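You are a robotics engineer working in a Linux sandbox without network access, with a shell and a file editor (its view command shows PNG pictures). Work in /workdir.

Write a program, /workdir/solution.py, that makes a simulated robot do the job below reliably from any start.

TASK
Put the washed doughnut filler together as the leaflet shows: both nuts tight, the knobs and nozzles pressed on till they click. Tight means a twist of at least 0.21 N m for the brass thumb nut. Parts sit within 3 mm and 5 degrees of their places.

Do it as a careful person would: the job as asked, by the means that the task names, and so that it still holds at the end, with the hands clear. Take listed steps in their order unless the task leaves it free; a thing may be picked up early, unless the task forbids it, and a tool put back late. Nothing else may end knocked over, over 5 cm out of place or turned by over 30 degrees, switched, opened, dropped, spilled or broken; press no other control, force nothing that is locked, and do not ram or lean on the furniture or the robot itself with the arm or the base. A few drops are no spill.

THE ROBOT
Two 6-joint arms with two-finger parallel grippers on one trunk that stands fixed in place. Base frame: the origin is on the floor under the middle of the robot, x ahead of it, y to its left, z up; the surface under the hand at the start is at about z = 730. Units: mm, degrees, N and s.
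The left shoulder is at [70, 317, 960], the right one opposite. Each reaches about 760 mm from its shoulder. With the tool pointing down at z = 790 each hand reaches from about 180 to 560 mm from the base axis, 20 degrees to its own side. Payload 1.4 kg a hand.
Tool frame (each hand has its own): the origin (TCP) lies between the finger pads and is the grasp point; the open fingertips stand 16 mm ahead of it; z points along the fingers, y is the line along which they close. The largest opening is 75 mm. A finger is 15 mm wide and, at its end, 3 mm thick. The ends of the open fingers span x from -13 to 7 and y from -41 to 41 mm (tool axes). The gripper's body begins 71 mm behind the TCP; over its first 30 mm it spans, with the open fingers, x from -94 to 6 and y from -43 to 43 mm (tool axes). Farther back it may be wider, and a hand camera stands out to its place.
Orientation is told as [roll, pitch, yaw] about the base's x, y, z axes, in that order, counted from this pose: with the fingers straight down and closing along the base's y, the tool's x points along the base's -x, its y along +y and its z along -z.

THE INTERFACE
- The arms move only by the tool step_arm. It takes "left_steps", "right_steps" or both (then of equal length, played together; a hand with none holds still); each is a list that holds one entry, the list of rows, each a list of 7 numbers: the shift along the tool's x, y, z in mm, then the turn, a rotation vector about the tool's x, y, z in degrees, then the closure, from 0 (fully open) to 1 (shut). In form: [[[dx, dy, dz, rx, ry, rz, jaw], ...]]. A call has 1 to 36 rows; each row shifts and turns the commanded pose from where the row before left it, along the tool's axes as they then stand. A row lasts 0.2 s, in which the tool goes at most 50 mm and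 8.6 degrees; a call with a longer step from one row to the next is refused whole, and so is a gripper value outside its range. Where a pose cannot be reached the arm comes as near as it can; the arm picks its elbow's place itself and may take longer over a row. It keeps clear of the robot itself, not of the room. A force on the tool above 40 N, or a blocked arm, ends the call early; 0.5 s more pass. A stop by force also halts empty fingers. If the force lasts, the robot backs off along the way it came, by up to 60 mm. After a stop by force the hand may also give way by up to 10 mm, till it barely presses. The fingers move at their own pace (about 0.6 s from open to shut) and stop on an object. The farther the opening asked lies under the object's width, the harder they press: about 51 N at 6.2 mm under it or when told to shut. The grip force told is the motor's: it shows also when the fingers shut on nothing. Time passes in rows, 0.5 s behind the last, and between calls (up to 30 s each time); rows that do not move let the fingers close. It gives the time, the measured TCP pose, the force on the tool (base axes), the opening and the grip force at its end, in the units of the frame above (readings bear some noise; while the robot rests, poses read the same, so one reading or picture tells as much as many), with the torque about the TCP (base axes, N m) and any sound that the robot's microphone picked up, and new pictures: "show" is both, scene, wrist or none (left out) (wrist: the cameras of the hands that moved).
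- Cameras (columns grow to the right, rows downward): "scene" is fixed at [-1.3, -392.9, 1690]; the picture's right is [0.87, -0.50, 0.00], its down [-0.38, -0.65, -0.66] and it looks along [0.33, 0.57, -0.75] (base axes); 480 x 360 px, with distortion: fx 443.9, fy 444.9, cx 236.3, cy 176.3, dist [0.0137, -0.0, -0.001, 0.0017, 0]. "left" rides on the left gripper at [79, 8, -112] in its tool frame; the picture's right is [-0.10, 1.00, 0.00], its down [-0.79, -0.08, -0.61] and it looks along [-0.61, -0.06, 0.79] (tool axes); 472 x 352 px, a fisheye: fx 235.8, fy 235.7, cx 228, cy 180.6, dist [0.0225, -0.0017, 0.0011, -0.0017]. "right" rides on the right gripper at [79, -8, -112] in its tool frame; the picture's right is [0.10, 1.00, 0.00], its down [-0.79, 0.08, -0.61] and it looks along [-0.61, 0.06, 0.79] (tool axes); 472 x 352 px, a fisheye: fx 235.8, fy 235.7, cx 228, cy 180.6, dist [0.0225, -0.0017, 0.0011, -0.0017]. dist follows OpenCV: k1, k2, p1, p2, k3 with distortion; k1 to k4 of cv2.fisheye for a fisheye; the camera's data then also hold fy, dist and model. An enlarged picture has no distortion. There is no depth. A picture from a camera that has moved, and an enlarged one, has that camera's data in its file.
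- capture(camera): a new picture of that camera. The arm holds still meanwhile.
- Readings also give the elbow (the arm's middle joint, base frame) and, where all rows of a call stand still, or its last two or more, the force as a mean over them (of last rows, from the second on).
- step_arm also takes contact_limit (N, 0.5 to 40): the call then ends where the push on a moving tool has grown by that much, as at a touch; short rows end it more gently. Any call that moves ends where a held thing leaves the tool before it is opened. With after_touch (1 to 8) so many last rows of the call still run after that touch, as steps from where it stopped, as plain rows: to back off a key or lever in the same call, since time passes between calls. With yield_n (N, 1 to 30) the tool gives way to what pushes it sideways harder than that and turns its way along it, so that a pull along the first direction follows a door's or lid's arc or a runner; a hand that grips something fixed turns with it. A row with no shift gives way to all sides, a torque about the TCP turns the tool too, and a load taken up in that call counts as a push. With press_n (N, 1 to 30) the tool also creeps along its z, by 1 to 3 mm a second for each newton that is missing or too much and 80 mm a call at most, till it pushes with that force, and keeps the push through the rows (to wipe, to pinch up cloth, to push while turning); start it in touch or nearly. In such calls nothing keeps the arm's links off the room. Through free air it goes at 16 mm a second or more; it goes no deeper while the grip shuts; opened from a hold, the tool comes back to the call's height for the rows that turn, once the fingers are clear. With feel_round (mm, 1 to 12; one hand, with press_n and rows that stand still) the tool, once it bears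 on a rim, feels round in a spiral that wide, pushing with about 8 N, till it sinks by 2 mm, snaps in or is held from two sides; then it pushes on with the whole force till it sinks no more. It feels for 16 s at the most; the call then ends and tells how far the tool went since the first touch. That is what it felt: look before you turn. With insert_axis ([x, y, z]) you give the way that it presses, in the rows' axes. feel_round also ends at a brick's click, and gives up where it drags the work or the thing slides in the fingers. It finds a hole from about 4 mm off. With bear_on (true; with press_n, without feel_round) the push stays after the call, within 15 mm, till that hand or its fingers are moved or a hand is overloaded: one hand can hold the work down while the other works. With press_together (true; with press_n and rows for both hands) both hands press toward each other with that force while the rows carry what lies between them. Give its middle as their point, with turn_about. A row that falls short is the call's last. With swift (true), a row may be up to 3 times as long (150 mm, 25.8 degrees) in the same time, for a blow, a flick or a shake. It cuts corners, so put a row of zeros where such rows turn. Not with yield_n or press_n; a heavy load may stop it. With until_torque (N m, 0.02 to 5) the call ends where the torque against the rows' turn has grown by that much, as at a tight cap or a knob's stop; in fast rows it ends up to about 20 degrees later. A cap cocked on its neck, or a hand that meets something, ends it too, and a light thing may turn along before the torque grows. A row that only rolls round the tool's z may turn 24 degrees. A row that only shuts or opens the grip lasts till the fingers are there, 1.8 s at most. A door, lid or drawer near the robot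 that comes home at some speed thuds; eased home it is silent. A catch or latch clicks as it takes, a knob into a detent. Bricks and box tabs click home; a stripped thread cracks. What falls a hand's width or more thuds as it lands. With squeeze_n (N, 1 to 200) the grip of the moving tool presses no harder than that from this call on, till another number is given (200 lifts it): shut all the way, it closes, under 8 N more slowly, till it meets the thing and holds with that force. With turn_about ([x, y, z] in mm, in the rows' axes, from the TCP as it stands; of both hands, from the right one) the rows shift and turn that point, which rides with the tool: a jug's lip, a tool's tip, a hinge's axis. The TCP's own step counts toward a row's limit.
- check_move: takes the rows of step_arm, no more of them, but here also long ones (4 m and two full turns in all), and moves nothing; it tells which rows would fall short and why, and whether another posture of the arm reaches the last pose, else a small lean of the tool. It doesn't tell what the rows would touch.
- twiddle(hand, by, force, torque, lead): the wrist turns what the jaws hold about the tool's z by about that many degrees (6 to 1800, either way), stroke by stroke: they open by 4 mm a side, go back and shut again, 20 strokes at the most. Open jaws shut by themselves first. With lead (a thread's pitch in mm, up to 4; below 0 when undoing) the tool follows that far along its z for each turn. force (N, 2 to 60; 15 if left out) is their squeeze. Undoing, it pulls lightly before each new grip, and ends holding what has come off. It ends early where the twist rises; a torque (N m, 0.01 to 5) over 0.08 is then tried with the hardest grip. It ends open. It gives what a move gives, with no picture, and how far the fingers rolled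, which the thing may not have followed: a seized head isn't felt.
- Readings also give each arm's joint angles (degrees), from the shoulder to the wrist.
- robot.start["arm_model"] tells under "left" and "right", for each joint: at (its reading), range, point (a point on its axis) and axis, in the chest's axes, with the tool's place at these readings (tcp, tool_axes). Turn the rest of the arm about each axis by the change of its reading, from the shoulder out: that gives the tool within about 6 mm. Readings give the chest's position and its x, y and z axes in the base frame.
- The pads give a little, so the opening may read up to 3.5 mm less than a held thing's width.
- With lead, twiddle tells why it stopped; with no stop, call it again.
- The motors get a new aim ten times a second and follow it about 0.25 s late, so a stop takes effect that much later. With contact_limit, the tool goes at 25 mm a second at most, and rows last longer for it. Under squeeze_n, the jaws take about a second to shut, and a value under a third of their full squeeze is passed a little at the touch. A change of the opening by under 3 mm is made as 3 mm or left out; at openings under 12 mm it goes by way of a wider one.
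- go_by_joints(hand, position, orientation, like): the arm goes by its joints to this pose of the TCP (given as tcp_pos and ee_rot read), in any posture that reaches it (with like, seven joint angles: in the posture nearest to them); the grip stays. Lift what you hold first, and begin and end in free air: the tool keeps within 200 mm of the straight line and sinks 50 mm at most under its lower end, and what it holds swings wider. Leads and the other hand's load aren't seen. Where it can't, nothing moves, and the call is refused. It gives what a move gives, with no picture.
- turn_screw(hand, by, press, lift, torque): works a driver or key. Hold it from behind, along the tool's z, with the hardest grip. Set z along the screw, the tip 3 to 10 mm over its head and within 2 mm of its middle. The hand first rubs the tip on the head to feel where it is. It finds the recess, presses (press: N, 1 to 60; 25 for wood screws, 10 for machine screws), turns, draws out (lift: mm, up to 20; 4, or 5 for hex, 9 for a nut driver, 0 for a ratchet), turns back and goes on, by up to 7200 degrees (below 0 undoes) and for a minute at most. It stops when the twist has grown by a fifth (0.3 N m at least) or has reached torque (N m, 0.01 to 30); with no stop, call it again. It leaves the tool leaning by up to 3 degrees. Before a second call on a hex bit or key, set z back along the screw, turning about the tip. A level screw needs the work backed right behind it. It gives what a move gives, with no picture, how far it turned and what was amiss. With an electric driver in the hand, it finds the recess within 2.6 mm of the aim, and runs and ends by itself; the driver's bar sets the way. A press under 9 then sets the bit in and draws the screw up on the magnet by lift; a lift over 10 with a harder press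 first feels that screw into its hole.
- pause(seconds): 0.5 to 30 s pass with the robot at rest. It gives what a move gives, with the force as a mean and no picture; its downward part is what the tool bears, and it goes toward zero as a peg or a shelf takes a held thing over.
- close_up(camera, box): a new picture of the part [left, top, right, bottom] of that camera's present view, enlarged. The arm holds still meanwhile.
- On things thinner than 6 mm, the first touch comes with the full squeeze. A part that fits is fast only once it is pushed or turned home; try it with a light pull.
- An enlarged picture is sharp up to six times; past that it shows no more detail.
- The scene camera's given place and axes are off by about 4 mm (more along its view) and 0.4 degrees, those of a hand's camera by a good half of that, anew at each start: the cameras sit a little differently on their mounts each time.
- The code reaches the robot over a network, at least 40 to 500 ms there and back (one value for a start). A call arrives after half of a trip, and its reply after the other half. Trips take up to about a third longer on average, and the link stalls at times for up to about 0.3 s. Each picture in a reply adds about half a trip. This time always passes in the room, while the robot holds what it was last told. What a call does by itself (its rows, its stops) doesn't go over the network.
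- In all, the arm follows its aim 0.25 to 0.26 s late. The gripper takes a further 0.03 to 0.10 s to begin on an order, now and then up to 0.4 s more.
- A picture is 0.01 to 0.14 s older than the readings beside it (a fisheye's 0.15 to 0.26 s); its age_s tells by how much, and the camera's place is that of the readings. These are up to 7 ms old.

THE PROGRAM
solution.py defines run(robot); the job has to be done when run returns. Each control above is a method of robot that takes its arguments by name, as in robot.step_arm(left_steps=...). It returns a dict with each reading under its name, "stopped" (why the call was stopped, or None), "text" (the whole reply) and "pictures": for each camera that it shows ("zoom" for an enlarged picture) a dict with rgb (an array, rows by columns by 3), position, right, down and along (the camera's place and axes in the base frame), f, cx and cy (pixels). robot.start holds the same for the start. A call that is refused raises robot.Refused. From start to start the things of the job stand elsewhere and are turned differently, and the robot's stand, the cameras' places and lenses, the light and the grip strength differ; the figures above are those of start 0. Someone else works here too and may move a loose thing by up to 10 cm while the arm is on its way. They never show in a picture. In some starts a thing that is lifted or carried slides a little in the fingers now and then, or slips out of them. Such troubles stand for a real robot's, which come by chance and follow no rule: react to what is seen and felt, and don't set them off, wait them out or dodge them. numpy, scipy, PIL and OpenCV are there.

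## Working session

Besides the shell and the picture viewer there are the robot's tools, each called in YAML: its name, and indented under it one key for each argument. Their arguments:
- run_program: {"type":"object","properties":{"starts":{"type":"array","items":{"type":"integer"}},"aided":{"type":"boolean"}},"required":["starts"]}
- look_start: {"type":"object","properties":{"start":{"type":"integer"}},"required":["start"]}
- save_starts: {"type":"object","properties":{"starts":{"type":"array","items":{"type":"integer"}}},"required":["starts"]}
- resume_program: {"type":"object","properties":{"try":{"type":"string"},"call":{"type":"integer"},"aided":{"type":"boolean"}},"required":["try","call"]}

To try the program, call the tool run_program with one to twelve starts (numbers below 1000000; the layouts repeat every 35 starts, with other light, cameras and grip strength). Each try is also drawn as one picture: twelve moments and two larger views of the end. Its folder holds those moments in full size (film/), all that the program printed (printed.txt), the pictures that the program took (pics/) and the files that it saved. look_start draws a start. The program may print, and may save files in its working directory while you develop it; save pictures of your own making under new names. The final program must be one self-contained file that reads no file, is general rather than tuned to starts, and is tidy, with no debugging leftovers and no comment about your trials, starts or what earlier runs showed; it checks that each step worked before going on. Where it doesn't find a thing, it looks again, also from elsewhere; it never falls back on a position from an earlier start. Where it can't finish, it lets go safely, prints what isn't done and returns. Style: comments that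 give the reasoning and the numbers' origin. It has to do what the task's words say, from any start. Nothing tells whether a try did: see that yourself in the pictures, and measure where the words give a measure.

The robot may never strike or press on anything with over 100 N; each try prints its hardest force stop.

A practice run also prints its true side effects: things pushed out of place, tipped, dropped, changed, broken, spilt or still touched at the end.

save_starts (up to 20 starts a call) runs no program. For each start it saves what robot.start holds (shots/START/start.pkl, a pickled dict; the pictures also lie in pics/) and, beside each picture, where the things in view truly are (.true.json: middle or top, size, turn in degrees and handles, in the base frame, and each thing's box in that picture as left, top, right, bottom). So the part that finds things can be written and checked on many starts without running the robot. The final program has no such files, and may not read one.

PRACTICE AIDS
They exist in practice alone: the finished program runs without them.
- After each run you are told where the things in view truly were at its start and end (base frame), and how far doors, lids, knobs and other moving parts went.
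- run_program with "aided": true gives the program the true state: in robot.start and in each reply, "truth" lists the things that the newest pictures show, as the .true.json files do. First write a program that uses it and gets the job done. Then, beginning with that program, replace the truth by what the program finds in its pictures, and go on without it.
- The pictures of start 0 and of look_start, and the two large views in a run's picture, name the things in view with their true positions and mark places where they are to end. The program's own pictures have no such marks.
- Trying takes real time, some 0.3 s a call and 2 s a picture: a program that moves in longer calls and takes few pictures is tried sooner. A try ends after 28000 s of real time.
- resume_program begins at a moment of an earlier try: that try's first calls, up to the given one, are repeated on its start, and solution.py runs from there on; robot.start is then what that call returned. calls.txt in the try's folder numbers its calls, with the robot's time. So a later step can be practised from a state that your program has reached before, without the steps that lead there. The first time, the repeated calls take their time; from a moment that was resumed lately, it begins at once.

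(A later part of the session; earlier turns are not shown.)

```bash
cd /workdir; cat src/g_search.py; cat src/h_grasp.py; cat dev/harness.py; cat solution.py; cat dev/dry.py
```

```text
# ---------------------------------------------------------------------------------------------
# Finding things: outlines are tried all over the bench, and the best few are fitted.
# ---------------------------------------------------------------------------------------------
def visible_outline(group, eye, most, others=()):
    """Up to `most` edge samples that a group of (shape, pose) shows to the eye, past other solids."""
    points, tangents = (np.concatenate(a) for a in zip(*[shape.outline(pose, eye) for shape, pose in group]))
    seen = np.flatnonzero(in_sight([*others, *(s for shape, pose in group for s in shape.solids_at(pose))], points, eye))
    seen = seen[np.linspace(0, len(seen) - 1, min(most, len(seen))).astype(int)]
    return points[seen], tangents[seen]


def peaks(scores, places, count, apart):
    """The indices of the best scores whose places are at least `apart` from each other."""
    scores, found = scores.copy(), []
    while len(found) < count and len(scores) and scores.max() > 0:
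        found.append(np.argmax(scores))
        scores[norm(places - places[found[-1]]) < apart] = 0
    return found


def find_fixture(scene, views, frames, xs, ys, share=0.37):
    """Look for the body, a tray (with what it holds) or the leaflet, within these ranges."""
    for view in views:
        view.pose = view.camera.pose
    places = lattice(np.arange(*xs, 6), np.arange(*ys, 6), [BENCH])
    places = places[np.any([view.shows(places) for view in views], 0)]
    if not len(places):
        return
    middle, yaws, votes = places.mean(0), np.arange(-24, 25, 4), []
    for yaw in yaws:
        frames[0].local = shift(middle) @ turn(Z, yaw)
        group = [(frame.shape, frame.pose) for frame in frames]
        sums, counts = np.sum([view.votes(*visible_outline(group, view.eye, 160), places - middle, 3)
                               for view in views], 0)
        votes.append(sums / np.maximum(160, counts.max()))
    votes, before, results = np.array(votes), scene.save(), []
    for i in peaks(votes.max(0) - 0.15, places, 3, 12):
        pose = shift(places[i]) @ turn(Z, yaws[votes[:, i].argmax()])
        scene.reset(frames[0], None, pose, (30, 30, 0.2, 0.05, 0.05, 6))
        tally = scene.fit(scene.things + frames, views, 8, 4)
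        matched, expected = sum(tally[frame] for frame in frames)
        note("fixture", frames[0].pose, votes[:, i].max(), matched, expected)
        # A true match finds about half of its edges, a false one under a third.
        if matched > share * expected and expected > 0.3 * sum(len(frame.shape.edges) for frame in frames):
            results.append((matched, scene.save()))
        scene.restore(before)
    if results:
        scene.restore(max(results, key=lambda result: result[0])[1])
        scene.things += frames
    for view in views:
        view.pose = view.camera.pose


def floor_at(solids, places):
    """The height of what a part would rest on at these places: the highest level top."""
    floor = np.full(len(places), BENCH)
    for frame, half, is_round in solids:
        if not is_round and frame[2, 2] > 0.99 and half[2] < 100:
            over = (np.abs((places - place_of(frame)) @ frame[:3, :2]) < half[:2]).all(1)
            floor[over] = np.maximum(floor[over], frame[2, 3] + half[2])
    return floor


def attitudes_of(kind):
    """The ways a part may lie, as (turn, whether it leans on something)."""
    ways = []
    for rest in kind.rests:
        upright = kind.is_round and abs(rest[2, 2]) > 0.5
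        ways += [(turn(Z, yaw) @ rest, False) for yaw in ([0] if upright else range(0, 360 if kind is NOZZLE else 180, 15))]
    if kind.is_round and kind is not BALL:
        ways += [(turn(Z, yaw) @ turn(Y, tilt), True)
                 for tilt, step in ((25, 45), (63, 24)) for yaw in range(0, 360, step)]
    return ways


def guesses(kind, views, solids, places):
    """For each place, the level and the leaning pose that the views support best, with scores."""
    floor = floor_at(solids, places)
    middles = np.column_stack([places[:, :2], floor + kind.size.min() / 2 + 0.3 * np.ptp(kind.size)])
    room = gap(solids, middles, 12)
    seen = np.array([(room > 0.3 * kind.size.min()) & view.shows(middles) & (norm(middles - view.eye) < 620)
                     for view in views])
    for row, view in zip(seen, views):
        row[row] = in_sight(solids, middles[row], view.eye)
    tints, busy = (np.sum(seen * values, 0) / np.maximum(seen.sum(0), 1) for values in (
        [view.tint(middles, kind.colour) for view in views], [view.busy(middles) for view in views]))
    wanted = (tints > (0.15 if (kind.colour == GREY).all() else 0.35)) & (busy > 0.04)
    raised = [solid for solid in solids if solid[1].max() < 400]
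    by_a_prop = np.abs(gap(raised, places + 8 * Z)) < 0.4 * kind.size.max()
    scores, poses = np.zeros((2, len(places))), shift([places, places])
    tiles = (places[:, :2] // 80) @ [1000, 1]
    for tile in np.unique(tiles[wanted]):
        cells = np.flatnonzero(wanted & (tiles == tile))
        middle = middles[cells].mean(0)
        merit = [row[cells].mean() / norm(view.eye - middle) ** 2 for row, view in zip(seen, views)]
        chosen = [i for i in np.argsort(merit)[-4:] if merit[i]]
        for attitude, leans in attitudes_of(kind):
            if leans and not by_a_prop[cells].any():
                continue
            spots = np.column_stack([places[cells, :2], floor[cells] + kind.height(attitude)])
            if leans:   # its low end is then on the bench
                spots[:, 2] = BENCH + kind.height(attitude)
            total = np.zeros((2, len(cells)))
            for i in chosen:
                outline = visible_outline([(kind.shape, shift(middle) @ attitude)], views[i].eye, 40)
                total += views[i].votes(*outline, spots - middle, 2) * seen[i, cells]
            score, row = total[0] / (total[1] + 20) * (by_a_prop[cells] | (not leans)), int(leans)
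            better = score > scores[row, cells]
            scores[row, cells[better]], poses[row, cells[better]] = score[better], shift(spots[better]) @ attitude
    return scores, poses


def likeness(scene, part, views):
    """How well the views bear out a part, from 0 to 1: by its edges, and by its colour.

    Print and patterns match any outline in part, so what matches as well beside it counts less.
    Any two straight edges match the sides of a round part, so its rims have to match as well.
    """
    others, skin = scene.solids([part]), apply(part.pose, part.shape.skin)
    matched, expected, tints = np.zeros(2), np.full(2, 8.0), [[0.0]]    # of all samples, and of the rims'
    for view in views:
        mask = scene.samples(view, [part], others + part.shape.solids_at(part.pose))[0]
        if mask.any():
            pixels, along, across = view.lines(*(a[mask] for a in part.shape.outline(part.pose, view.eye)))
            doubt = np.hypot(1.1, 0.45 * view.focal[0] / norm(view.eye - place_of(part.pose)))
            here, *beside = (view.edges_near((pixels + 5 * doubt * way[:2], along, across),
                                             np.full(len(pixels), doubt))[1] for way in (0 * X, *circle(5)))
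            fresh = view.fresh[view.cell(pixels)] * (np.flatnonzero(mask) < [[np.inf], [len(part.shape.edges) or np.inf]])
            matched, expected = matched + fresh @ (here - 0.8 * np.mean(beside, 0)), expected + fresh.sum(1)
        tints.append(view.tint(skin[view.shows(skin) & in_sight(others, skin, view.eye)], part.kind.colour))
    return min(matched / expected * [1, 1.6]) * min(1, 0.2 + 1.5 * np.concatenate(tints).mean())


PLAIN = 0.17   # seen from close by, a part has a likeness of 0.25 or more, and an empty place under 0.1


def can_rest(part, solids):
    """Whether a part is outside all solids and, if it is not level, has something to lean on."""
    hull = apply(part.pose, part.shape.hull)
    gaps, tilt = gap(solids, hull), angle(part.pose[:3, 2], Z)
    leans = part.kind is not BALL and abs((tilt + 45) % 90 - 45) > 13
    return -5 < gaps.min() < 6 and (not leans or gaps[hull[:, 2] > hull[:, 2].min() + 7].min() < 6)


# Doubts about a part: in its holder, somehow in a hole, askew in one, lying level, or leaning.
SEATED, SUNK, ASKEW = (0.7, 0.7, 0.3, 0.5, 0.5, 0.5), (1.5, 1.5, 3, 3, 3, 2), (3, 3, 3, 6, 6, 6)
LEVEL, LEANING = (3, 3, 1, 1, 1, 8), (4, 4, 4, 10, 10, 10)


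def nearest(views, solids, point):
    """The five views that show a point best."""
    return sorted((view for view in views if view.shows(point)),
                  key=lambda view: norm(view.eye - point) + 300 * (not in_sight(solids, point, view.eye)))[:5]


def settle(scene, part, pose, doubt, views, widest=3):
    """Fit a part from a guess at how it lies. Gives its likeness."""
    solids = scene.solids([part])
    views = nearest(views, solids, place_of(pose))
    scene.set_down(part, pose, doubt)
    scene.fit([part], views, 6, widest)
    return likeness(scene, part, views) * (doubt in (SUNK, ASKEW) or can_rest(part, solids))


def likely_starts(scene, part, views, shifts, turns, count):
    """Of the poses in its parent that these shifts and turns give a part, those that the views support best."""
    turned, others = nudge(part.local, np.hstack([0 * turns, turns]), place_of(part.local)), scene.solids([part])
    votes = np.array([sum(view.votes(*visible_outline([(part.shape, part.base @ local)], view.eye, 120, others),
                                     shifts @ part.base[:3, :3].T, 3 - (view.fisheye is not None))[0] for view in views)
                      for local in turned])
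    return [shift(shifts[i]) @ turned[votes[:, i].argmax()] for i in peaks(votes.max(0), shifts, count, 2)]


def refit(scene, part, doubt, views, shifts, turns=np.zeros((1, 3))):
    """Fit a part from where it is expected and from the likeliest other poses. Gives its likeness."""
    before, expected, results = scene.save(), part.local, []
    for local in [expected, *likely_starts(scene, part, views[-1:], shifts, turns, 4)]:
        scene.reset(part, part.parent, local, doubt)
        samples = scene.fit([part], views, 6, 5)[part][1]
        # The farther from the expected pose, the better it has to match, the more so with few samples.
        moved = norm(twist_between(expected, part.local, place_of(expected)) * [1, 1, 1, 0.4, 0.4, 0.4])
        results.append((likeness(scene, part, views), moved * (0.006 + 0.5 / (samples + 10)), scene.save()))
        scene.restore(before)
    score, _, state = max(results, key=lambda result: result[0] - result[1])
    scene.restore(state)
    for view in views:
        view.pose = view.camera.pose
    note("refit", part, [r[0] for r in results], views[-1])
    return score


def find_near(scene, part, views, pose, chance):
    """How a part may lie that has dropped back to about this pose, as (likeness, pose, doubt)."""
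    found = [(settle(scene, part, pose, SUNK, views), part.pose, SUNK)]
    if found[0][0] < 2 * PLAIN:
        scene.set_down(part, pose, ASKEW)
        # Turns that move the part's ends by some 14 mm, many of them about one axis alone.
        turns = chance.normal(0, 1600 / part.kind.size.max(), (120, 3)) * (chance.random((120, 3)) < 0.6)
        shifts = lattice(*[range(-27, 28, 3)] * 2, (-10, -5, 0))
        starts = likely_starts(scene, part, nearest(views, scene.solids([part]), place_of(pose))[:4], shifts, turns, 3)
        found += [(0.85 * settle(scene, part, part.base @ local, ASKEW, views), part.pose, ASKEW) for local in starts]
    return found


def find_part(scene, part, views, places, tries):
    """Where such a part may lie, as (likeness, pose, doubt)."""
    scores, poses = guesses(part.kind, views, scene.solids([part]), places)
    apart, found = 0.7 * part.kind.size.min(), []
    for i in peaks(scores.max(0) - 0.1, places, tries, apart):
        near = np.flatnonzero(norm(places - places[i]) < apart)
        for row, doubt, credit in (0, LEVEL, 1), (1, LEANING, 0.85):   # a free fit flatters
            j = near[scores[row, near].argmax()]
            if scores[row, j] > 0.6 * scores[:, i].max():
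                for pose in [poses[row, j], poses[row, j] @ turn(X, 180)][:len(part.kind.rests)]:
                    found.append((credit * settle(scene, part, pose, doubt, views), part.pose, doubt))
    return found


# ---------------------------------------------------------------------------------------------
# Grasps. A part is taken with a grasp that also suits the place it goes to; if there is none,
# it is first put down somewhere else, or another way up, by either arm.
# ---------------------------------------------------------------------------------------------
BACK_OFF = 45.0   # the hand comes and goes along its fingers by this much


class Grasp:
    """The tool's pose in a part's frame, the width that it spans, and how far it opens for it."""

    def __init__(self, pose, width, opening, cost=0.0):
        self.pose, self.width, self.opening, self.cost = pose, width, opening, cost


@functools.cache
def grasps_of(kind):
    """The fingers close across the part's length at one of its holds, at any pitch."""
    # Where on the pads the part is pinched (x, z), and the cost: the tips are for parts that lie low.
    pinches = [(-3, 8, 0), (-1, 11.5, 0.4)] + [(0, 9.5, 0)] * (kind is NUT) + [(1, 12.5, 3)] * (kind in (BALL, NUT))
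    pitches = [0] if kind is BALL else range(-170, 190, 10) if kind.is_round else range(-50, 60, 10)
    if kind is NUT:
        pitches = [*pitches, *lattice((-45, -35, 35, 45), (0, 180)).sum(1)]
    if kind is NOZZLE:   # there is little room between the clamp plate and the robot's stand
        pitches = [*range(-120, -50, 10), *range(-45, 50, 15), *np.arange(50, 101, 2.5), 110, 120]
    frames = [((shift(along * Z) if kind.is_round else shift(along * Y) @ turn(Z, 90)) @ turn(Y, pitch), width, cost)
              for along, width, cost in kind.holds for pitch in pitches]
    if kind in (BARREL, NUT):   # end to end, for one that lies far away
        frames.append((turn(X, 90), kind.size[2], 2))
    grasps = [Grasp(frame @ DOWN @ shift((-x, 0, -z)), width, min(75, width + play), cost + tips + tight)
              for frame, width, cost in frames for x, z, tips in pinches for play, tight in ((15, 0), (8, 1.5))]
    return np.array([g for g in grasps if (
        gap(kind.shape.solids, apply(g.pose, HAND[:, :3] + g.width / 2 * HAND[:, 4:] * Y), 50) > HAND[:, 3] - 0.6).all()])


# The shut fingers with the back of either one, which slopes by 9 degrees, flat on a nozzle's tip.
PRODS = [Grasp(shift(35 * Z) @ turn(X, side * 99) @ shift((5, side * 4.5, -6)), 0, 0) for side in (1, -1)]


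def efforts(arm, kind, grasps, pose, way_out, solids, wanted=True):
    """What each wanted grasp costs on a part at this pose, which comes free by the shift `way_out`.

    A part looks the same in all its spins, so the best one counts; its tool pose is given too.
    """
    tools = pose @ kind.spins @ np.array([grasp.pose for grasp in grasps])[:, None]
    costs = 3 * (1 + tools[..., 2, 2])    # the fingers had best point down
    costs[(costs > 3.3) | (leeway(joints_of(tools, arm.shoulder)) < -4) | ~np.reshape(wanted, (-1, 1))] = np.inf
    openings = np.array([grasp.opening for grasp in grasps])
    for lift, back in (0, 0), (1, 0), (0, 1), (0.4, 0), (0, 0.4):
        alive = np.nonzero(np.isfinite(costs))
        if not len(alive[0]):
            break
        stations = shift(lift * way_out) @ tools[alive] @ shift(-back * BACK_OFF * Z)
        joints = arm.readings_for(stations)
        spare, gaps = arm.spare(joints), arm.gaps(np.nan_to_num(joints), openings[alive[0]], solids)
        cost = ((7 - gaps).clip(0) ** 2).sum(1) / 120 + (15 - spare).clip(0) ** 2 / 200
        if back == 1:   # from here the camera has to see the part
            cost += 3 * ~in_sight(solids, place_of(stations @ arm.camera.local), place_of(pose))
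        costs[alive] += np.where((spare < 0) | (gaps.min(1) < 0.8), np.inf, cost)
    return costs.min(1), tools[np.arange(len(grasps)), costs.argmin(1)]


"""Runs the sources with logging and checkpoints; resumes from a checkpoint when the robot starts mid-way."""
import os; os.environ['OMP_NUM_THREADS']='1'; os.environ['OPENBLAS_NUM_THREADS']='1'
import sys,glob,pickle,time,traceback,json,shutil
import numpy as np, cv2
cv2.setNumThreads(1)
np.set_printoptions(precision=2,suppress=True,linewidth=200)
T0=time.time()
def P(v,k): return v
for f in sorted(glob.glob('/workdir/src/*.py')): exec(compile(open(f).read(),f,'exec'))
G=dict(globals())
IDS={id(v):('g',k) for k,v in G.items() if isinstance(v,(Shape,Kind)) or k in('LEVEL','LEANING','SEATED','SUNK','ASKEW')}
for k,v in G.items():
    if isinstance(v,Kind): IDS[id(v.shape)]=('s',k)
S=type('S',(),dict(robot=None,job=None,n=0,f=None,pics=0,t=0))
class Pk(pickle.Pickler):
    def persistent_id(s,o):
        if isinstance(o,Rob): return ('r',0)
        if isinstance(o,Grasp):
            for k,v in G.items():
                if isinstance(v,Kind) and any(o is g for g in grasps_of(v)): return ('gr',(k,list(grasps_of(v)).index(o)))
        return IDS.get(id(o))
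class Up(pickle.Unpickler):
    def persistent_load(s,p): return S.robot if p[0]=='r' else G[p[1]] if p[0]=='g' else grasps_of(G[p[1][0]])[p[1][1]] if p[0]=='gr' else G[p[1]].shape
class Replay:
    """Gives back a run's replies in order, whatever is asked."""
    Refused=KeyError
    def __init__(s,d): s.f=open(d+'/log.pkl','rb'); s.start=s.next()[2]
    def next(s):
        n,k,r=pickle.load(s.f)
        for p in r['pictures'].values(): p['rgb']=cv2.imdecode(p['rgb'],1)
        return n,k,r
    def __getattr__(s,n):
        def f(**k):
            m,_,r=s.next(); assert m==n,(m,n); return r
        return f
def replay(d,ck=None):
    """A job on a replayed run, from its start or from a checkpoint of that same run."""
    d=glob.glob('/workdir/runs/'+d)[0]; rp=Replay(d); S.robot=Rob(rp); S.n=0
    if ck is None: S.job=Job(S.robot); return S.job
    job=restore(d+'/ck_%s.pkl'%ck); first=int(open(d+'/dev.log').readline().split()[0]) if rp.start.get('time_s',1)>0 else 0
    for _ in range(S.n-first): pickle.load(rp.f)
    return job
class Rob:
    def __init__(s,r):
        s.r=r; s.start=r.start; s.Refused=r.Refused; s.f=None if isinstance(r,Replay) else open('log.pkl','wb'); s.dump('start',{},r.start)
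    def dump(s,n,k,r):
        if not s.f: return
        r=dict(r); r['pictures']={c:{**p,'rgb':cv2.imencode('.png',p['rgb'])[1]} for c,p in r.get('pictures',{}).items()}
        pickle.dump((n,k,r),s.f); s.f.flush()
    def __getattr__(s,n):
        def f(**k):
            r=getattr(s.r,n)(**k); s.dump(n,k,r); S.n+=1; S.t=r.get('time_s',S.t)
            o={a:b for a,b in k.items() if not a.endswith('_steps') and a not in('camera','box','squeeze_n','position','orientation','hand','swift','until_torque')}
            if o or r.get('stopped'): log('  call',n,o,'STOP' if r.get('stopped') else '',r.get('stopped') or '',extra(r))
            elif n=='step_arm' and extra(r).split(' F=')[0].strip(' |'): log('  call',n,extra(r))
            return r
        return f
def extra(r):
    skip=('time_s','left_','right_','chest','left joints','right joints','stopped')
    h='left'
    return ' | '.join(l for l in r['text'].split('\n') if not l.startswith(skip))+(' F=%s T=%s w=%s'%(r.get(h+'_mean force',r.get(h+'_contact_force')),r.get(h+'_wrist_torque'),r.get(h+'_grip_width')) if 'time_s' in r else '')
def log(*a):
    if S.f: print('%4d %4.0f %3.0f %4.0f'%(S.n,S.t,time.process_time(),time.time()-T0),*a,file=S.f,flush=True)
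    else: print(*a)
def overlay(view,scene,things,sc=2,im=None,col=(0,255,0)):
    if im is None:
        im=cv2.resize(view.image,None,fx=sc,fy=sc,interpolation=cv2.INTER_CUBIC); m=cv2.resize(view.clear,None,fx=sc,fy=sc,interpolation=0)==0; im[m]=im[m]*.8+[0,0,30]
    if not things: return im
    sol=scene.solids(things)+[s for t in things for s in t.shape.solids_at(t.pose)]
    for t,m in zip(things,scene.samples(view,things,sol)):
        if not m.any(): continue
        p,tg=(a[m] for a in t.shape.outline(t.pose,view.eye)); u,al,ac=view.lines(p,tg)
        for a,b in zip(u,al):
            q=(a+.5)*sc-.5; cv2.line(im,tuple(np.round((q-1.2*b)*16).astype(int)),tuple(np.round((q+1.2*b)*16).astype(int)),col,1,cv2.LINE_AA,4)
    return im
def fmt(x):
    if isinstance(x,Frame): return '%s%s'%(x.kind.name if hasattr(x,'kind') else 'frame',fmt(x.pose))
    if isinstance(x,np.ndarray) and x.shape==(4,4): return '(%.1f,%.1f,%.1f|z %.2f,%.2f,%.2f|x %.2f,%.2f,%.2f)'%(*place_of(x),*x[:3,2],*x[:3,0])
    if isinstance(x,(float,np.floating)): return '%.2f'%x
    if isinstance(x,(list,tuple)): return '['+' '.join(fmt(y) for y in x)+']'
    if isinstance(x,(dict,View)): return ''
    return str(x)
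def snap(view,things,tag=''):
    if not S.f: return
    os.makedirs('ov',exist_ok=True)
    cv2.imwrite('ov/%04d%s.jpg'%(S.n,tag),overlay(view,S.job.scene,things,1.5)[...,::-1],[1,88])
def note(what,*a):
    if what=='look':
        arm,view,things,m,e=a; snap(view,things); log('  look',arm.side[0],'f%d'%view.focal[0],'%.2f of %d'%(m/(e+1e-9),e)); return
    if what=='inspect':
        snap(a[-1],[Frame(None,a[2],None,a[0].shape)],'i'); log(what,a[0].kind.name,fmt(a[1]),fmt(a[2])); return
    if what=='refit':
        snap(a[-1],[a[0]],'r'); log('  refit',fmt(a[0]),fmt(a[1])); return
    if what=='view': snap(a[0],a[1],'v'); return
    log(what,*[fmt(x) for x in a])
def checkpoint(job,name):
    for v in job.views: v.maps={}
    views=job.views
    if name!='prepared': job.views=[]
    with open('ck_%s.pkl'%name,'wb') as f: Pk(f).dump((S.n,job))
    job.views=views
    r=job.left.reply
    json.dump([S.n,S.t,r['left_tcp_pos']],open('ck_%s.json'%name,'w'))
    log('CHECKPOINT',name,'call',S.n)
def upgrade(job):
    for a in job.left,job.right:
        if not hasattr(a,'chance'): a.chance=np.random.default_rng(0)
def restore(path):
    S.n,job=Up(open(path,'rb')).load(); S.job=job; upgrade(job); return job
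def run(robot,body):
    S.robot=robot=Rob(robot); S.f=open('dev.log','w'); job=None
    if robot.start.get('time_s',1)>0:
        want=json.load(open('/workdir/dev/resume.json')); start=os.getcwd().split('start')[-1].split('_')[0]
        job=restore(want[start]); log('resumed',want[start])
    try:
        if job is None:
            job=S.job=Job(robot); job.prepare(); checkpoint(job,'prepared')
        body(job)
    except Exception:
        log(traceback.format_exc()); print(traceback.format_exc()[-400:])
import sys; sys.path.insert(0,'/workdir/dev')
import harness as H
from harness import *
def body(job):
    for i,(name,seat,action) in enumerate(job.steps()):
        if i<getattr(job,'done',0): continue
        log('STEP',i,name); job.persist(seat,action); job.done=i+1
        checkpoint(job,'s%02d'%i)
    job.park(job.left); log('ALL DONE'); print('all done')
def run(robot): H.run(robot,body)
"""Dry run of the geometry (plans and travels) from a checkpoint. dry.py RUNGLOB [ck] [-v]"""
import sys; sys.path.insert(0,'/workdir/dev')
import harness as H
from harness import *
V='-v' in sys.argv; OUT=[]; GEN=[]
def teleport(arm,j):
    arm.joints=arm.aims=np.array(j)
    for link,m in zip(arm.links,LINKS@turn(AXES,arm.joints)): link.motion=m
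def follow(self,corners,pace,**o): teleport(self,corners[-1])
def grip(self,opening,squeeze=200): self.jaw=1-opening/75; self.opening=opening
Arm.follow=follow; Arm.grip=grip; Arm.steer=lambda *a,**k:None; Arm.settle=lambda s,t,*a:s.glide(t)
def pick(self,arm,part,grasp,tool,doubt):
    arm.grip(grasp.opening); arm.travel(tool@shift(-BACK_OFF*Z)); arm.glide(tool); arm.grip(grasp.width)
    arm.load,part.grasp=part,grasp; self.scene.reset(part,arm.hand,inverse(grasp.pose),IN_HAND)
def down(self,arm,seat): arm.glide(self.aim(arm,self.above(seat,seat.short)))
def again(self,parts,holes=()):
    for p in parts:
        if p.parent: self.scene.things.append(p); self.left.travel(self.vantages(self.left)[0])
Job.pick=pick; Job.confirm=Job.look=Job.look_close=Job.enter=Job.click=lambda *a,**k:None; Job.slide=down; Job.push=lambda s,a,seat,*x:down(s,a,seat); Job.find_again=again
def nt(what,*a):
    if what=='plan': OUT.append('%.0f%s%s'%(a[2],'r' if a[0]=='right' else '','>' if a[1] else ''))
    if what=='room': OUT.append('[room %s]'%' '.join('%d%s'%(n,p.kind.name) for n,p in a[0]))
    if what=='push': OUT.append('[push %d]'%a[1])
    if what=='travel': GEN.append(a)
    if V and what!='inhand': print('   ',what,*[fmt(x) for x in a])
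H.note=nt
def dry(job):
    sc=job.scene; last=None; arm=job.left
    for seat in job.seats:
        if seat.part: continue
        OUT.append(' '+(seat.kind.name[:3]+':' if seat.kind is not last else '')); last=seat.kind
        try:
            if not job.loose(seat.kind): raise Mishap('none')
            part=job.transfer(job.loose(seat.kind),seat,0)
            if seat.kind is NOZZLE:
                inward=-job.mouth(seat)[:3,2]; costs,tools=efforts(arm,NOZZLE,PRODS,part.pose,-12*inward,sc.solids([part]))
                if not np.isfinite(costs.min()): raise Mishap('prod')
                arm.grip(0); arm.travel(shift(-12*inward)@tools[costs.argmin()]@shift(-25*Z))
        except Mishap as m:
            OUT.append('!!'+str(m)[:30]); part=job.left.load or (job.loose(seat.kind) or [None])[0]
            if part: OUT.append(str(np.round(place_of(inverse(job.body.pose)@part.pose))))
            job.left.load=job.right.load=None; teleport(job.left,joints_of(tool_at(job.left,25,260,1000,0),job.left.shoulder))
        if part: sc.set_down(part,job.above(seat,-7.8*(seat.kind is NUT)),SUNK); seat.part=part
    g=np.array(GEN); txt=''.join(OUT)+' | gen %.1f max %d len %.0f'%(g[:,0].mean(),g[:,0].max(),g[:,1].mean()); OUT.clear(); GEN.clear(); return txt
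if __name__=='__main__':
    a=[x for x in sys.argv[1:] if x!='-v']
    for d in sorted(glob.glob('/workdir/runs/'+a[0])):
        p=d+'/ck_%s.pkl'%(a[1] if len(a)>1 else 'prepared')
        if os.path.exists(p):
            t=time.time(); job=restore(p); print(os.path.basename(d),'x%.0f'%job.body.pose[0,3],dry(job),'%.0fs'%(time.time()-t),flush=True)
```

```bash
cd /workdir; cat src/f_arm.py
```

```text
# ---------------------------------------------------------------------------------------------
# An arm
# ---------------------------------------------------------------------------------------------
DOWN = np.diag([-1.0, 1, -1, 1])    # the tool with its fingers straight down
# From robot.start["arm_model"]: the way to each joint, its axis, and the way on to the TCP.
LINKS = shift([(0, 0, 0), (20, 0, 0), (0, 0, 264), (245, 0, 60), (0, 0, -74), (0, 0, 0)])
AXES = np.array([Z, Y, Y, Y, X, Z])
FLANGE = shift((-44, 0, -166.3)) @ DOWN
# The joints' ranges, counted from those links, less 4 degrees for the readings' errors.
LOWEST, HIGHEST = np.array([[-140, -84, -62, -174, -84, -114], [140, 114, 81, -6, 84, 114]])
# The joints are springs (N m a degree, from the force readings), and stick till their aim leads
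# by the angles of FRICTION. Sideways the tool gives some 5 mm for a newton, so it is pushed by
# leading each joint's aim by just the angle that the wanted force takes.
STIFFNESS = np.radians([80, 80, 80, 10, 10, 10])
FRICTION = np.array([0.18, 0.38, 0.28, 0.33, 0.16, 0.2])
LEVERS = np.array([6, 7, 6, 3, 3, 1.5])    # about how far the hand moves for a degree of each joint
# A finger from its tip backward: z, how far it reaches toward -x, and how thick it is.
FINGER = np.array([(16, -8.5, 2.8), (11, -12.5, 3.7), (6, -16, 4.5), (0, -20.5, 5.5), (-7, -27, 6.7),
                   (-15, -34, 8.7), (-25, -43, 13), (-36, -56, 18), (-49, -85, 22), (-62, -92, 22)])


def finger_shape(side):
    """The outline that a finger shows its camera; y counts from the finger's inner face."""
    shape = Shape(2.5)
    inner = [(3, 0.15, 16), (-8, 0.15, 16), (-19, 0.15, 1.5), (-42, 1.6, -24.5)]
    outer = [(4.5, 2.8, 16), (5, 7.6, -12.5), (4.2, 17.3, -37)]
    for corners in np.array(inner) * [1, side, 1], np.array(outer) * [1, side, 1]:
        for a, b in zip(corners, corners[1:]):
            shape.line(a, b)
    shape.line((3.7, 0.5 * side, 16), (3.7, 2.3 * side, 16))
    return shape


def hand_spheres():
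    """Spheres (x, y, z, radius) that cover the hand, each with the side to which it opens."""
    rows = []
    for z in (14.6, 10.5, 6, 1, -5, -12, -21, -32, -44, -57):
        far, thick = (np.interp(-z, -FINGER[:, 0], FINGER[:, i]) for i in (1, 2))
        r = thick / 2
        rows += [(x, side * r, z, r, side) for side in (1, -1)
                 for x in np.linspace(far + r, 5 - r, 3 if z > 0 else 4)]
    rows += [(x, side * y, z, 2, side) for x, z in ((-85, -48), (-93, -55), (-93, -63))    # the fingers' heels
             for y in (2, 20) for side in (1, -1)]
    # Farther from the fingertips the pose is less sure, so these are 3 mm larger than the parts.
    rows += [(x, side * 24, -74, 3, side) for x in (-94, -44, 6) for side in (1, -1)]      # carriers
    rows += [(*corner, 3, 0) for corner in lattice((-94, 6), (-43, 43), (-71, -101))]      # palm
    rows += [(*middle, 23, 0) for middle in lattice((-75, -44, -13), (-24, 24), [-89])]
    rows += [(-44, 0, -125, 34, 0), (-44, 0, -166, 37, 0), (-85, 0, -120, 22, 0)]          # motors
    rows += [(85, y, -123, 21, 0) for y in (-9, 9)] + [(x, 0, -112, 14, 0) for x in (20, 48)]    # camera
    rows += [(x, y, z, 4, 0) for x, z in ((88, -102), (101, -128), (69, -119)) for y in (-26, 26)]
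    return np.array(rows)


HAND = hand_spheres()
# The corners of camera, fingers and palm that the robot keeps off its own stand.
CORNERS = np.array([(x, 8 + side * 18, z) for x, z in ((88, -102), (94, -115), (101, -128), (75, -148)) for side in (1, -1)]
                   + [(x, side * y, z) for side in (1, -1) for x, y, z in
                      ((6, 20, 16), (6, 25, -14), (6, 42, -55), (6, 43, -100), (-92, 42, -52))], float)
FOREARM = np.array([(x, 0, 60.0) for x in (65, 125, 185, 245)])


def joints_of(poses, shoulder):
    """Joint angles for tool poses, as the motors would read them; NaN where out of reach."""
    wrist = apply(poses, np.array([[-44, 0, -166.3]]))[..., 0, :] - shoulder
    swivel = np.degrees(np.arctan2(wrist[..., 1], wrist[..., 0]))
    axes = turn(Z, -swivel) @ poses @ DOWN
    pitch = np.arctan2(axes[..., 0, 2], axes[..., 2, 2])
    out = norm(wrist[..., :2]) - 20 + 74 * np.sin(pitch)
    up = wrist[..., 2] + 74 * np.cos(pitch)
    forearm = np.hypot(245, 60)
    cosine = (out ** 2 + up ** 2 - 264 ** 2 - forearm ** 2) / (2 * 264 * forearm)
    bend = np.arccos(np.where(np.abs(cosine) < 1, cosine, np.nan))
    lean = np.arctan2(out, up) - np.arctan2(forearm * np.sin(bend), 264 + forearm * np.cos(bend))
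    elbow = bend + np.arctan2(60, 245) - np.pi / 2
    angles = [lean, elbow, pitch - lean - elbow, np.arcsin(np.clip(-axes[..., 1, 2], -1, 1)),
              np.arctan2(axes[..., 1, 0], axes[..., 1, 1])]
    return np.stack([swivel, *np.degrees(angles)], -1)


def leeway(joints):
    """How far the joint nearest to its limit is from it; below 0 where out of reach."""
    return np.nan_to_num(np.minimum(joints - LOWEST, HIGHEST - joints).min(-1), nan=-90)


class Mishap(Exception):
    """A step did not go as meant."""


class Arm:
    # What is left of the readings' error once the joints' offsets are known. It changes over
    # some 100 mm of travel.
    WOBBLE = (0.7, 0.7, 0.7, 0.17, 0.17, 0.17)

    def __init__(self, robot, scene, side):
        self.robot, self.scene, self.side = robot, scene, side
        self.shoulder = np.array([60.0, 300 if side == "left" else -300, 960])
        # Each joint reads up to a few degrees wrong, and the whole arm sags a little.
        self.foot = scene.add(None, np.eye(4), (2, 2, 1, 0.7, 0.7, 0))
        self.foot.motion = shift(self.shoulder)
        self.links = []
        for axis in AXES:
            doubt = np.concatenate([[0.6] * 3, 0.25 + 1.4 * axis])
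            self.links.append(scene.add(([self.foot] + self.links)[-1], np.eye(4), doubt))
        self.flange = scene.add(self.links[-1], np.eye(4), (2.5, 2.5, 2.5, 0.3, 0.3, 1.5))
        self.flange.motion = FLANGE
        self.hand = scene.add(self.flange, np.eye(4), self.WOBBLE)
        self.fingers = [Frame(self.hand, np.eye(4), None, finger_shape(side)) for side in (1, -1)]
        self.reading, self.jaw, self.load, self.clicks = None, 0.0, None, 0
        self.read(robot.start)
        self.aims, self.bias = self.joints, np.zeros(6)
        picture = robot.start["pictures"][side]
        mount = shift(picture["position"])
        mount[:3, :3] = Rotation.from_matrix(np.transpose([picture[k] for k in ("right", "down", "along")])).as_matrix()
        self.camera = scene.add(self.hand, inverse(self.reading) @ mount, (2, 2, 2, 0.25, 0.25, 0.25))
        self.lens = View(picture, self.camera, self.blinds())    # to tell what a pose would show
        self.white, self.chance = None, np.random.default_rng(0)

    def read(self, reply):
        """Take in a reply's readings."""
        self.reply, before = reply, self.reading
        self.reading = shift(reply[self.side + "_tcp_pos"])
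        angles = Rotation.from_euler("xyz", reply[self.side + "_ee_rot"], degrees=True)
        self.reading[:3, :3] = angles.as_matrix() @ DOWN[:3, :3]
        self.joints = joints_of(self.reading, self.shoulder)
        self.opening = reply[self.side + "_grip_width"]
        for link, motion in zip(self.links, LINKS @ turn(AXES, self.joints)):
            link.motion = motion
        for finger, side in zip(self.fingers, (1, -1)):
            finger.motion = shift(side * self.opening / 2 * Y)
        if before is not None:
            travel = norm(twist_between(before, self.reading, place_of(before)) * [1, 1, 1, 3, 3, 3])
            self.scene.fade(self.hand, np.exp(-travel / 150), self.WOBBLE)

    def chain(self, joints, true=True):
        """The poses of the six links and of the tool at these joint readings."""
        pose, poses = (self.foot.pose if true else self.foot.motion), []
        for i, link in enumerate(self.links):
            pose = pose @ LINKS[i] @ turn(AXES[i], joints[..., i]) @ (link.local if true else np.eye(4))
            poses.append(pose)
        return poses + [pose @ FLANGE @ (self.flange.local @ self.hand.local if true else np.eye(4))]

    def blinds(self, open_fingers=False):
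        """The corners of the hand's parts that stand in its camera's view."""
        wide = self.opening / 2 + 20
        pieces = [np.vstack([lattice((-60, 7), (-wide, 0, wide), [-56]), lattice((-60, 15), (-45, 45), (-75, -130))])]
        if not open_fingers:
            corners = np.array([(x, y, z) for z, far, thick in FINGER for x in (far, 5) for y in (0, thick)])
            pieces += [(corners + self.opening / 2 * Y) * [1, side, 1] for side in (1, -1)]
        return [apply(self.hand.pose, piece) for piece in pieces]

    def readings_for(self, poses):
        """The joint readings at which the tool truly has these poses."""
        joints = joints_of(poses, self.shoulder)
        for _ in range(2):
            joints = np.where(np.isnan(joints).any(-1, keepdims=True), (LOWEST + HIGHEST) / 2, joints)
            miss = inverse(self.chain(joints)[-1]) @ self.chain(joints, False)[-1]
            joints = joints_of(poses @ miss, self.shoulder)
        return joints

    def spare(self, joints):
        """The leeway in degrees, or the mm left to the stand less 4, whichever is less."""
        links = self.chain(np.nan_to_num(joints), False)
        corners = gap(STAND.solids, apply(links[-1], CORNERS * [1, np.sign(self.shoulder[1]), 1]))
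        wrist = gap(STAND.solids, np.stack([place_of(links[3]), place_of(links[4])], -2), 80) - 45
        return np.minimum(leeway(joints), np.minimum(corners.min(-1), wrist.min(-1)) - 4)

    def gaps(self, joints, opening, solids, loaded=False):
        """How far each sphere of the arm, and each point of its load, is from the solids."""
        links = self.chain(joints)
        hand = HAND[:, :3] + np.multiply.outer(np.divide(opening, 2), HAND[:, 4:] * Y)
        gaps = [gap(solids, apply(links[-1], hand), 57) - HAND[:, 3], gap(solids, apply(links[2], FOREARM), 65) - 45]
        if loaded and self.load:
            gaps.append(gap(solids + STAND.solids, apply(links[-1] @ self.load.local, self.load.shape.hull), 22) - 2)
        return np.concatenate(gaps, -1)

    def call(self, control, **arguments):
        try:
            reply = getattr(self.robot, control)(**arguments)
        except self.robot.Refused as refusal:
            raise Mishap(f"a move was refused: {refusal}") from None
        self.read(reply)
        self.clicks += "snap" in str(reply.get("heard"))
        return reply

    def relax(self):
        """Command the pose that the arm has. That ends any push, and makes the command known."""
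        self.aims, reply = self.joints, self.reply
        self.call("go_by_joints", hand=self.side, position=list(reply[self.side + "_tcp_pos"]),
                  orientation=list(reply[self.side + "_ee_rot"]))

    def play(self, aims, **options):
        """Command these joint angles, one row for each set."""
        poses = self.chain(np.array([self.aims, *aims]), False)[-1]
        steps = inverse(poses[:-1]) @ poses[1:]
        rows = np.column_stack([place_of(steps), turn_of(steps), [self.jaw] * len(steps)])
        self.aims = aims[-1]
        for first in range(0, len(rows), 36):
            options[self.side + "_steps"] = [rows[first:first + 36].tolist()]
            reply = self.call("step_arm", **options)
            stopped = reply["stopped"] or ("out of reach" in reply["text"] and "the arm fell short")
            if stopped:
                self.relax()
            if self.load and self.opening < min(self.load.gripped - 3, 0.75 * self.load.gripped):
                part, self.load = self.load, None
                self.scene.lose(part)
                raise Mishap(f"the {part.kind.name} slipped out of the fingers")
            if stopped:
                raise Mishap(stopped)

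    def grip(self, opening, squeeze=200):
        self.jaw = float(np.clip(1 - opening / 75, 0, 1))
        self.play([self.aims], squeeze_n=squeeze)

    def give(self, force, point, torque=0 * Z):
        """How far each joint's aim has to lead for a force at a point (N) and a torque (N m)."""
        links = np.array(self.chain(self.joints)[:6])
        axes = (links[:, :3, :3] @ AXES[..., None])[..., 0]
        return (np.cross(axes, point - place_of(links)) @ force / 1000 + axes @ torque) / STIFFNESS

    def sag(self):
        """The lead that carries the arm's unbalanced weight and its load."""
        return self.bias + (self.give(self.load.kind.weight * Z, place_of(self.load.pose)) if self.load else 0)

    def steer(self, corners, pace, rest=1, **options):
        """Take the aims through these corners at `pace` mm a row, setting off and stopping gently."""
        aims = np.vstack([np.linspace(a, b, 40) for a, b in zip([self.aims, *corners], corners)])
        poses = self.chain(aims, False)[-1]
        steps = inverse(poses[:-1]) @ poses[1:]
        # A degree counts as 5 mm, which keeps a row under its limits of 50 mm and 8.6 degrees.
        way = np.cumsum([0, *np.maximum(norm(place_of(steps)), 5 * norm(turn_of(steps)))])
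        count = np.arange(int(way[-1] / pace) + 3)
        speeds = np.minimum(np.minimum(count, count[::-1]) + 1, 3)
        marks = way[-1] * np.cumsum([*speeds, *[0] * rest]) / speeds.sum()
        self.play(np.transpose([np.interp(marks, way, angles) for angles in aims.T]), **options)

    def thrust(self, force, point):
        """Push for a moment. Leading the arm that far for longer would be taken for a blocked arm."""
        rise = np.linspace(0, 1, 2 + int(norm(force) / 4))    # 4 N take up to 35 mm and 7.5 degrees
        self.play(self.aims + np.outer([*rise[1:], 1, 1, *rise[-2::-1]], self.give(force, point)))

    def follow(self, corners, pace, **options):
        """Go through these joint readings in free air. Each aim leads by the joint's friction."""
        corners, start, sag = np.array(corners), self.joints, self.sag()
        legs = np.diff([start, *corners], axis=0)
        lead, leads = (self.aims - start - sag).clip(-FRICTION / 2, FRICTION / 2), []
        for leg in legs:
            lead = np.where(np.abs(leg) > 0.1, FRICTION * np.tanh(leg / 0.25), lead)
            leads.append(lead)
        self.steer(corners + leads + sag, pace, **options)
        if np.abs(corners[-1] - self.joints).max() > 3:    # once more, from a command that is surely known
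            self.relax()
            self.steer([corners[-1] + lead + sag], 12)
        miss = corners[-1] - self.joints
        if np.abs(miss).max() > 3:
            self.relax()
            raise Mishap("the arm did not get where it was sent")
        self.bias = (self.bias + 0.2 * miss.clip(-1, 1)).clip(-1.5, 1.5)

    def glide(self, target, pace=12):
        """Go straight to a pose near by."""
        count = 1 + int(norm(place_of(target) - place_of(self.hand.pose)) / 15)
        joints = self.readings_for(between(self.hand.pose, target, np.linspace(0, 1, count + 1)[1:]))
        if self.spare(joints).min() < -6:
            raise Mishap("a pose is out of reach")
        self.follow(joints, pace)

    def settle(self, target, within, tries=4):
        """Glide to a pose, and again as long as the joints' friction leaves the tool off it."""
        for _ in range(tries):
            self.glide(target, 8)
            miss = twist_between(self.hand.pose, target, place_of(target))
            note("settle", miss)
            if norm(miss[:3] * [1, 1, 0.6]) < within and norm(miss[3:]) < within:
                break

    def travel(self, target):
        """Go to a pose by way of two corners, which are bred at random till the way is short and clear."""
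        ends = np.array([self.joints, self.readings_for(target)])
        solids, opening = self.scene.solids([self.load]), max(self.opening, 75 * (1 - self.jaw))
        if self.spare(ends[1]) < -4:
            raise Mishap("a pose is out of reach")

        def room(joints):
            return np.concatenate([self.gaps(joints, opening, solids, True), self.spare(joints)[..., None] + 10], -1)

        def judge(starts, stops, shares):
            """The costs of legs, and by how much they come too near to things."""
            joints = starts[..., None, :] + shares[:, None] * (stops - starts)[..., None, :]
            gaps, from_ends = room(joints), norm((joints[..., None, :] - ends) * LEVERS)[..., None]
            # All should keep 18 mm off and must keep 7, but near an end no more than it does there.
            lack = ((at_ends + 0.15 * from_ends).min(-2).clip(max=18) - gaps).clip(0)
            fault = ((at_ends + 0.02 * from_ends - 1).min(-2).clip(max=7) - gaps).clip(0).max(-1).sum(-1)
            return norm((stops - starts) * LEVERS) * (1 + (lack.max(-1) ** 2).mean(-1) / 4) + 300 * fault, fault

        # Leaning the shoulder back lifts the hand, and bending the elbow draws it in.
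        lifts = [(0, -lean, bend, lean - bend, 0, 0) for lean, bend in ((0, 0), (8, 0), (18, 0), (30, 8), (42, 20), (8, -15))]
        corners, at_ends = ends + list(itertools.product(lifts, lifts)), room(ends)
        near_end, between_corners = np.linspace(0.2, 1, 10) ** 2, np.linspace(0, 1, 8 + int(norm(np.diff(ends.T).T * LEVERS)[0] / 25))
        for generation in range(30):
            corners = corners.clip(LOWEST - 2, HIGHEST + 2)
            costs, faults = np.sum(judge(ends, corners, near_end), 2) + judge(corners[:, 0], corners[:, 1], between_corners)
            best = costs.argmin()
            length = norm(np.diff([ends[0], *corners[best], ends[1]], axis=0) * LEVERS).sum()
            if not faults[best] and costs[best] < (1.3 + 0.3 * generation) * length + 30:
                note("travel", generation, length, costs[best])
                return self.follow([*corners[best], ends[1]], (28 if self.load else 38) / (1 + (costs[best] > 2 * length + 30)))
            steps = np.geomspace(2, 150, 24)[:, None, None] * self.chance.normal(size=(24, 2, 6)) / LEVERS
            corners = np.concatenate([corners[[best]], corners[best] + steps * (self.chance.random((24, 2, 1)) < 0.7)])
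        raise Mishap("there is no clear way")
```

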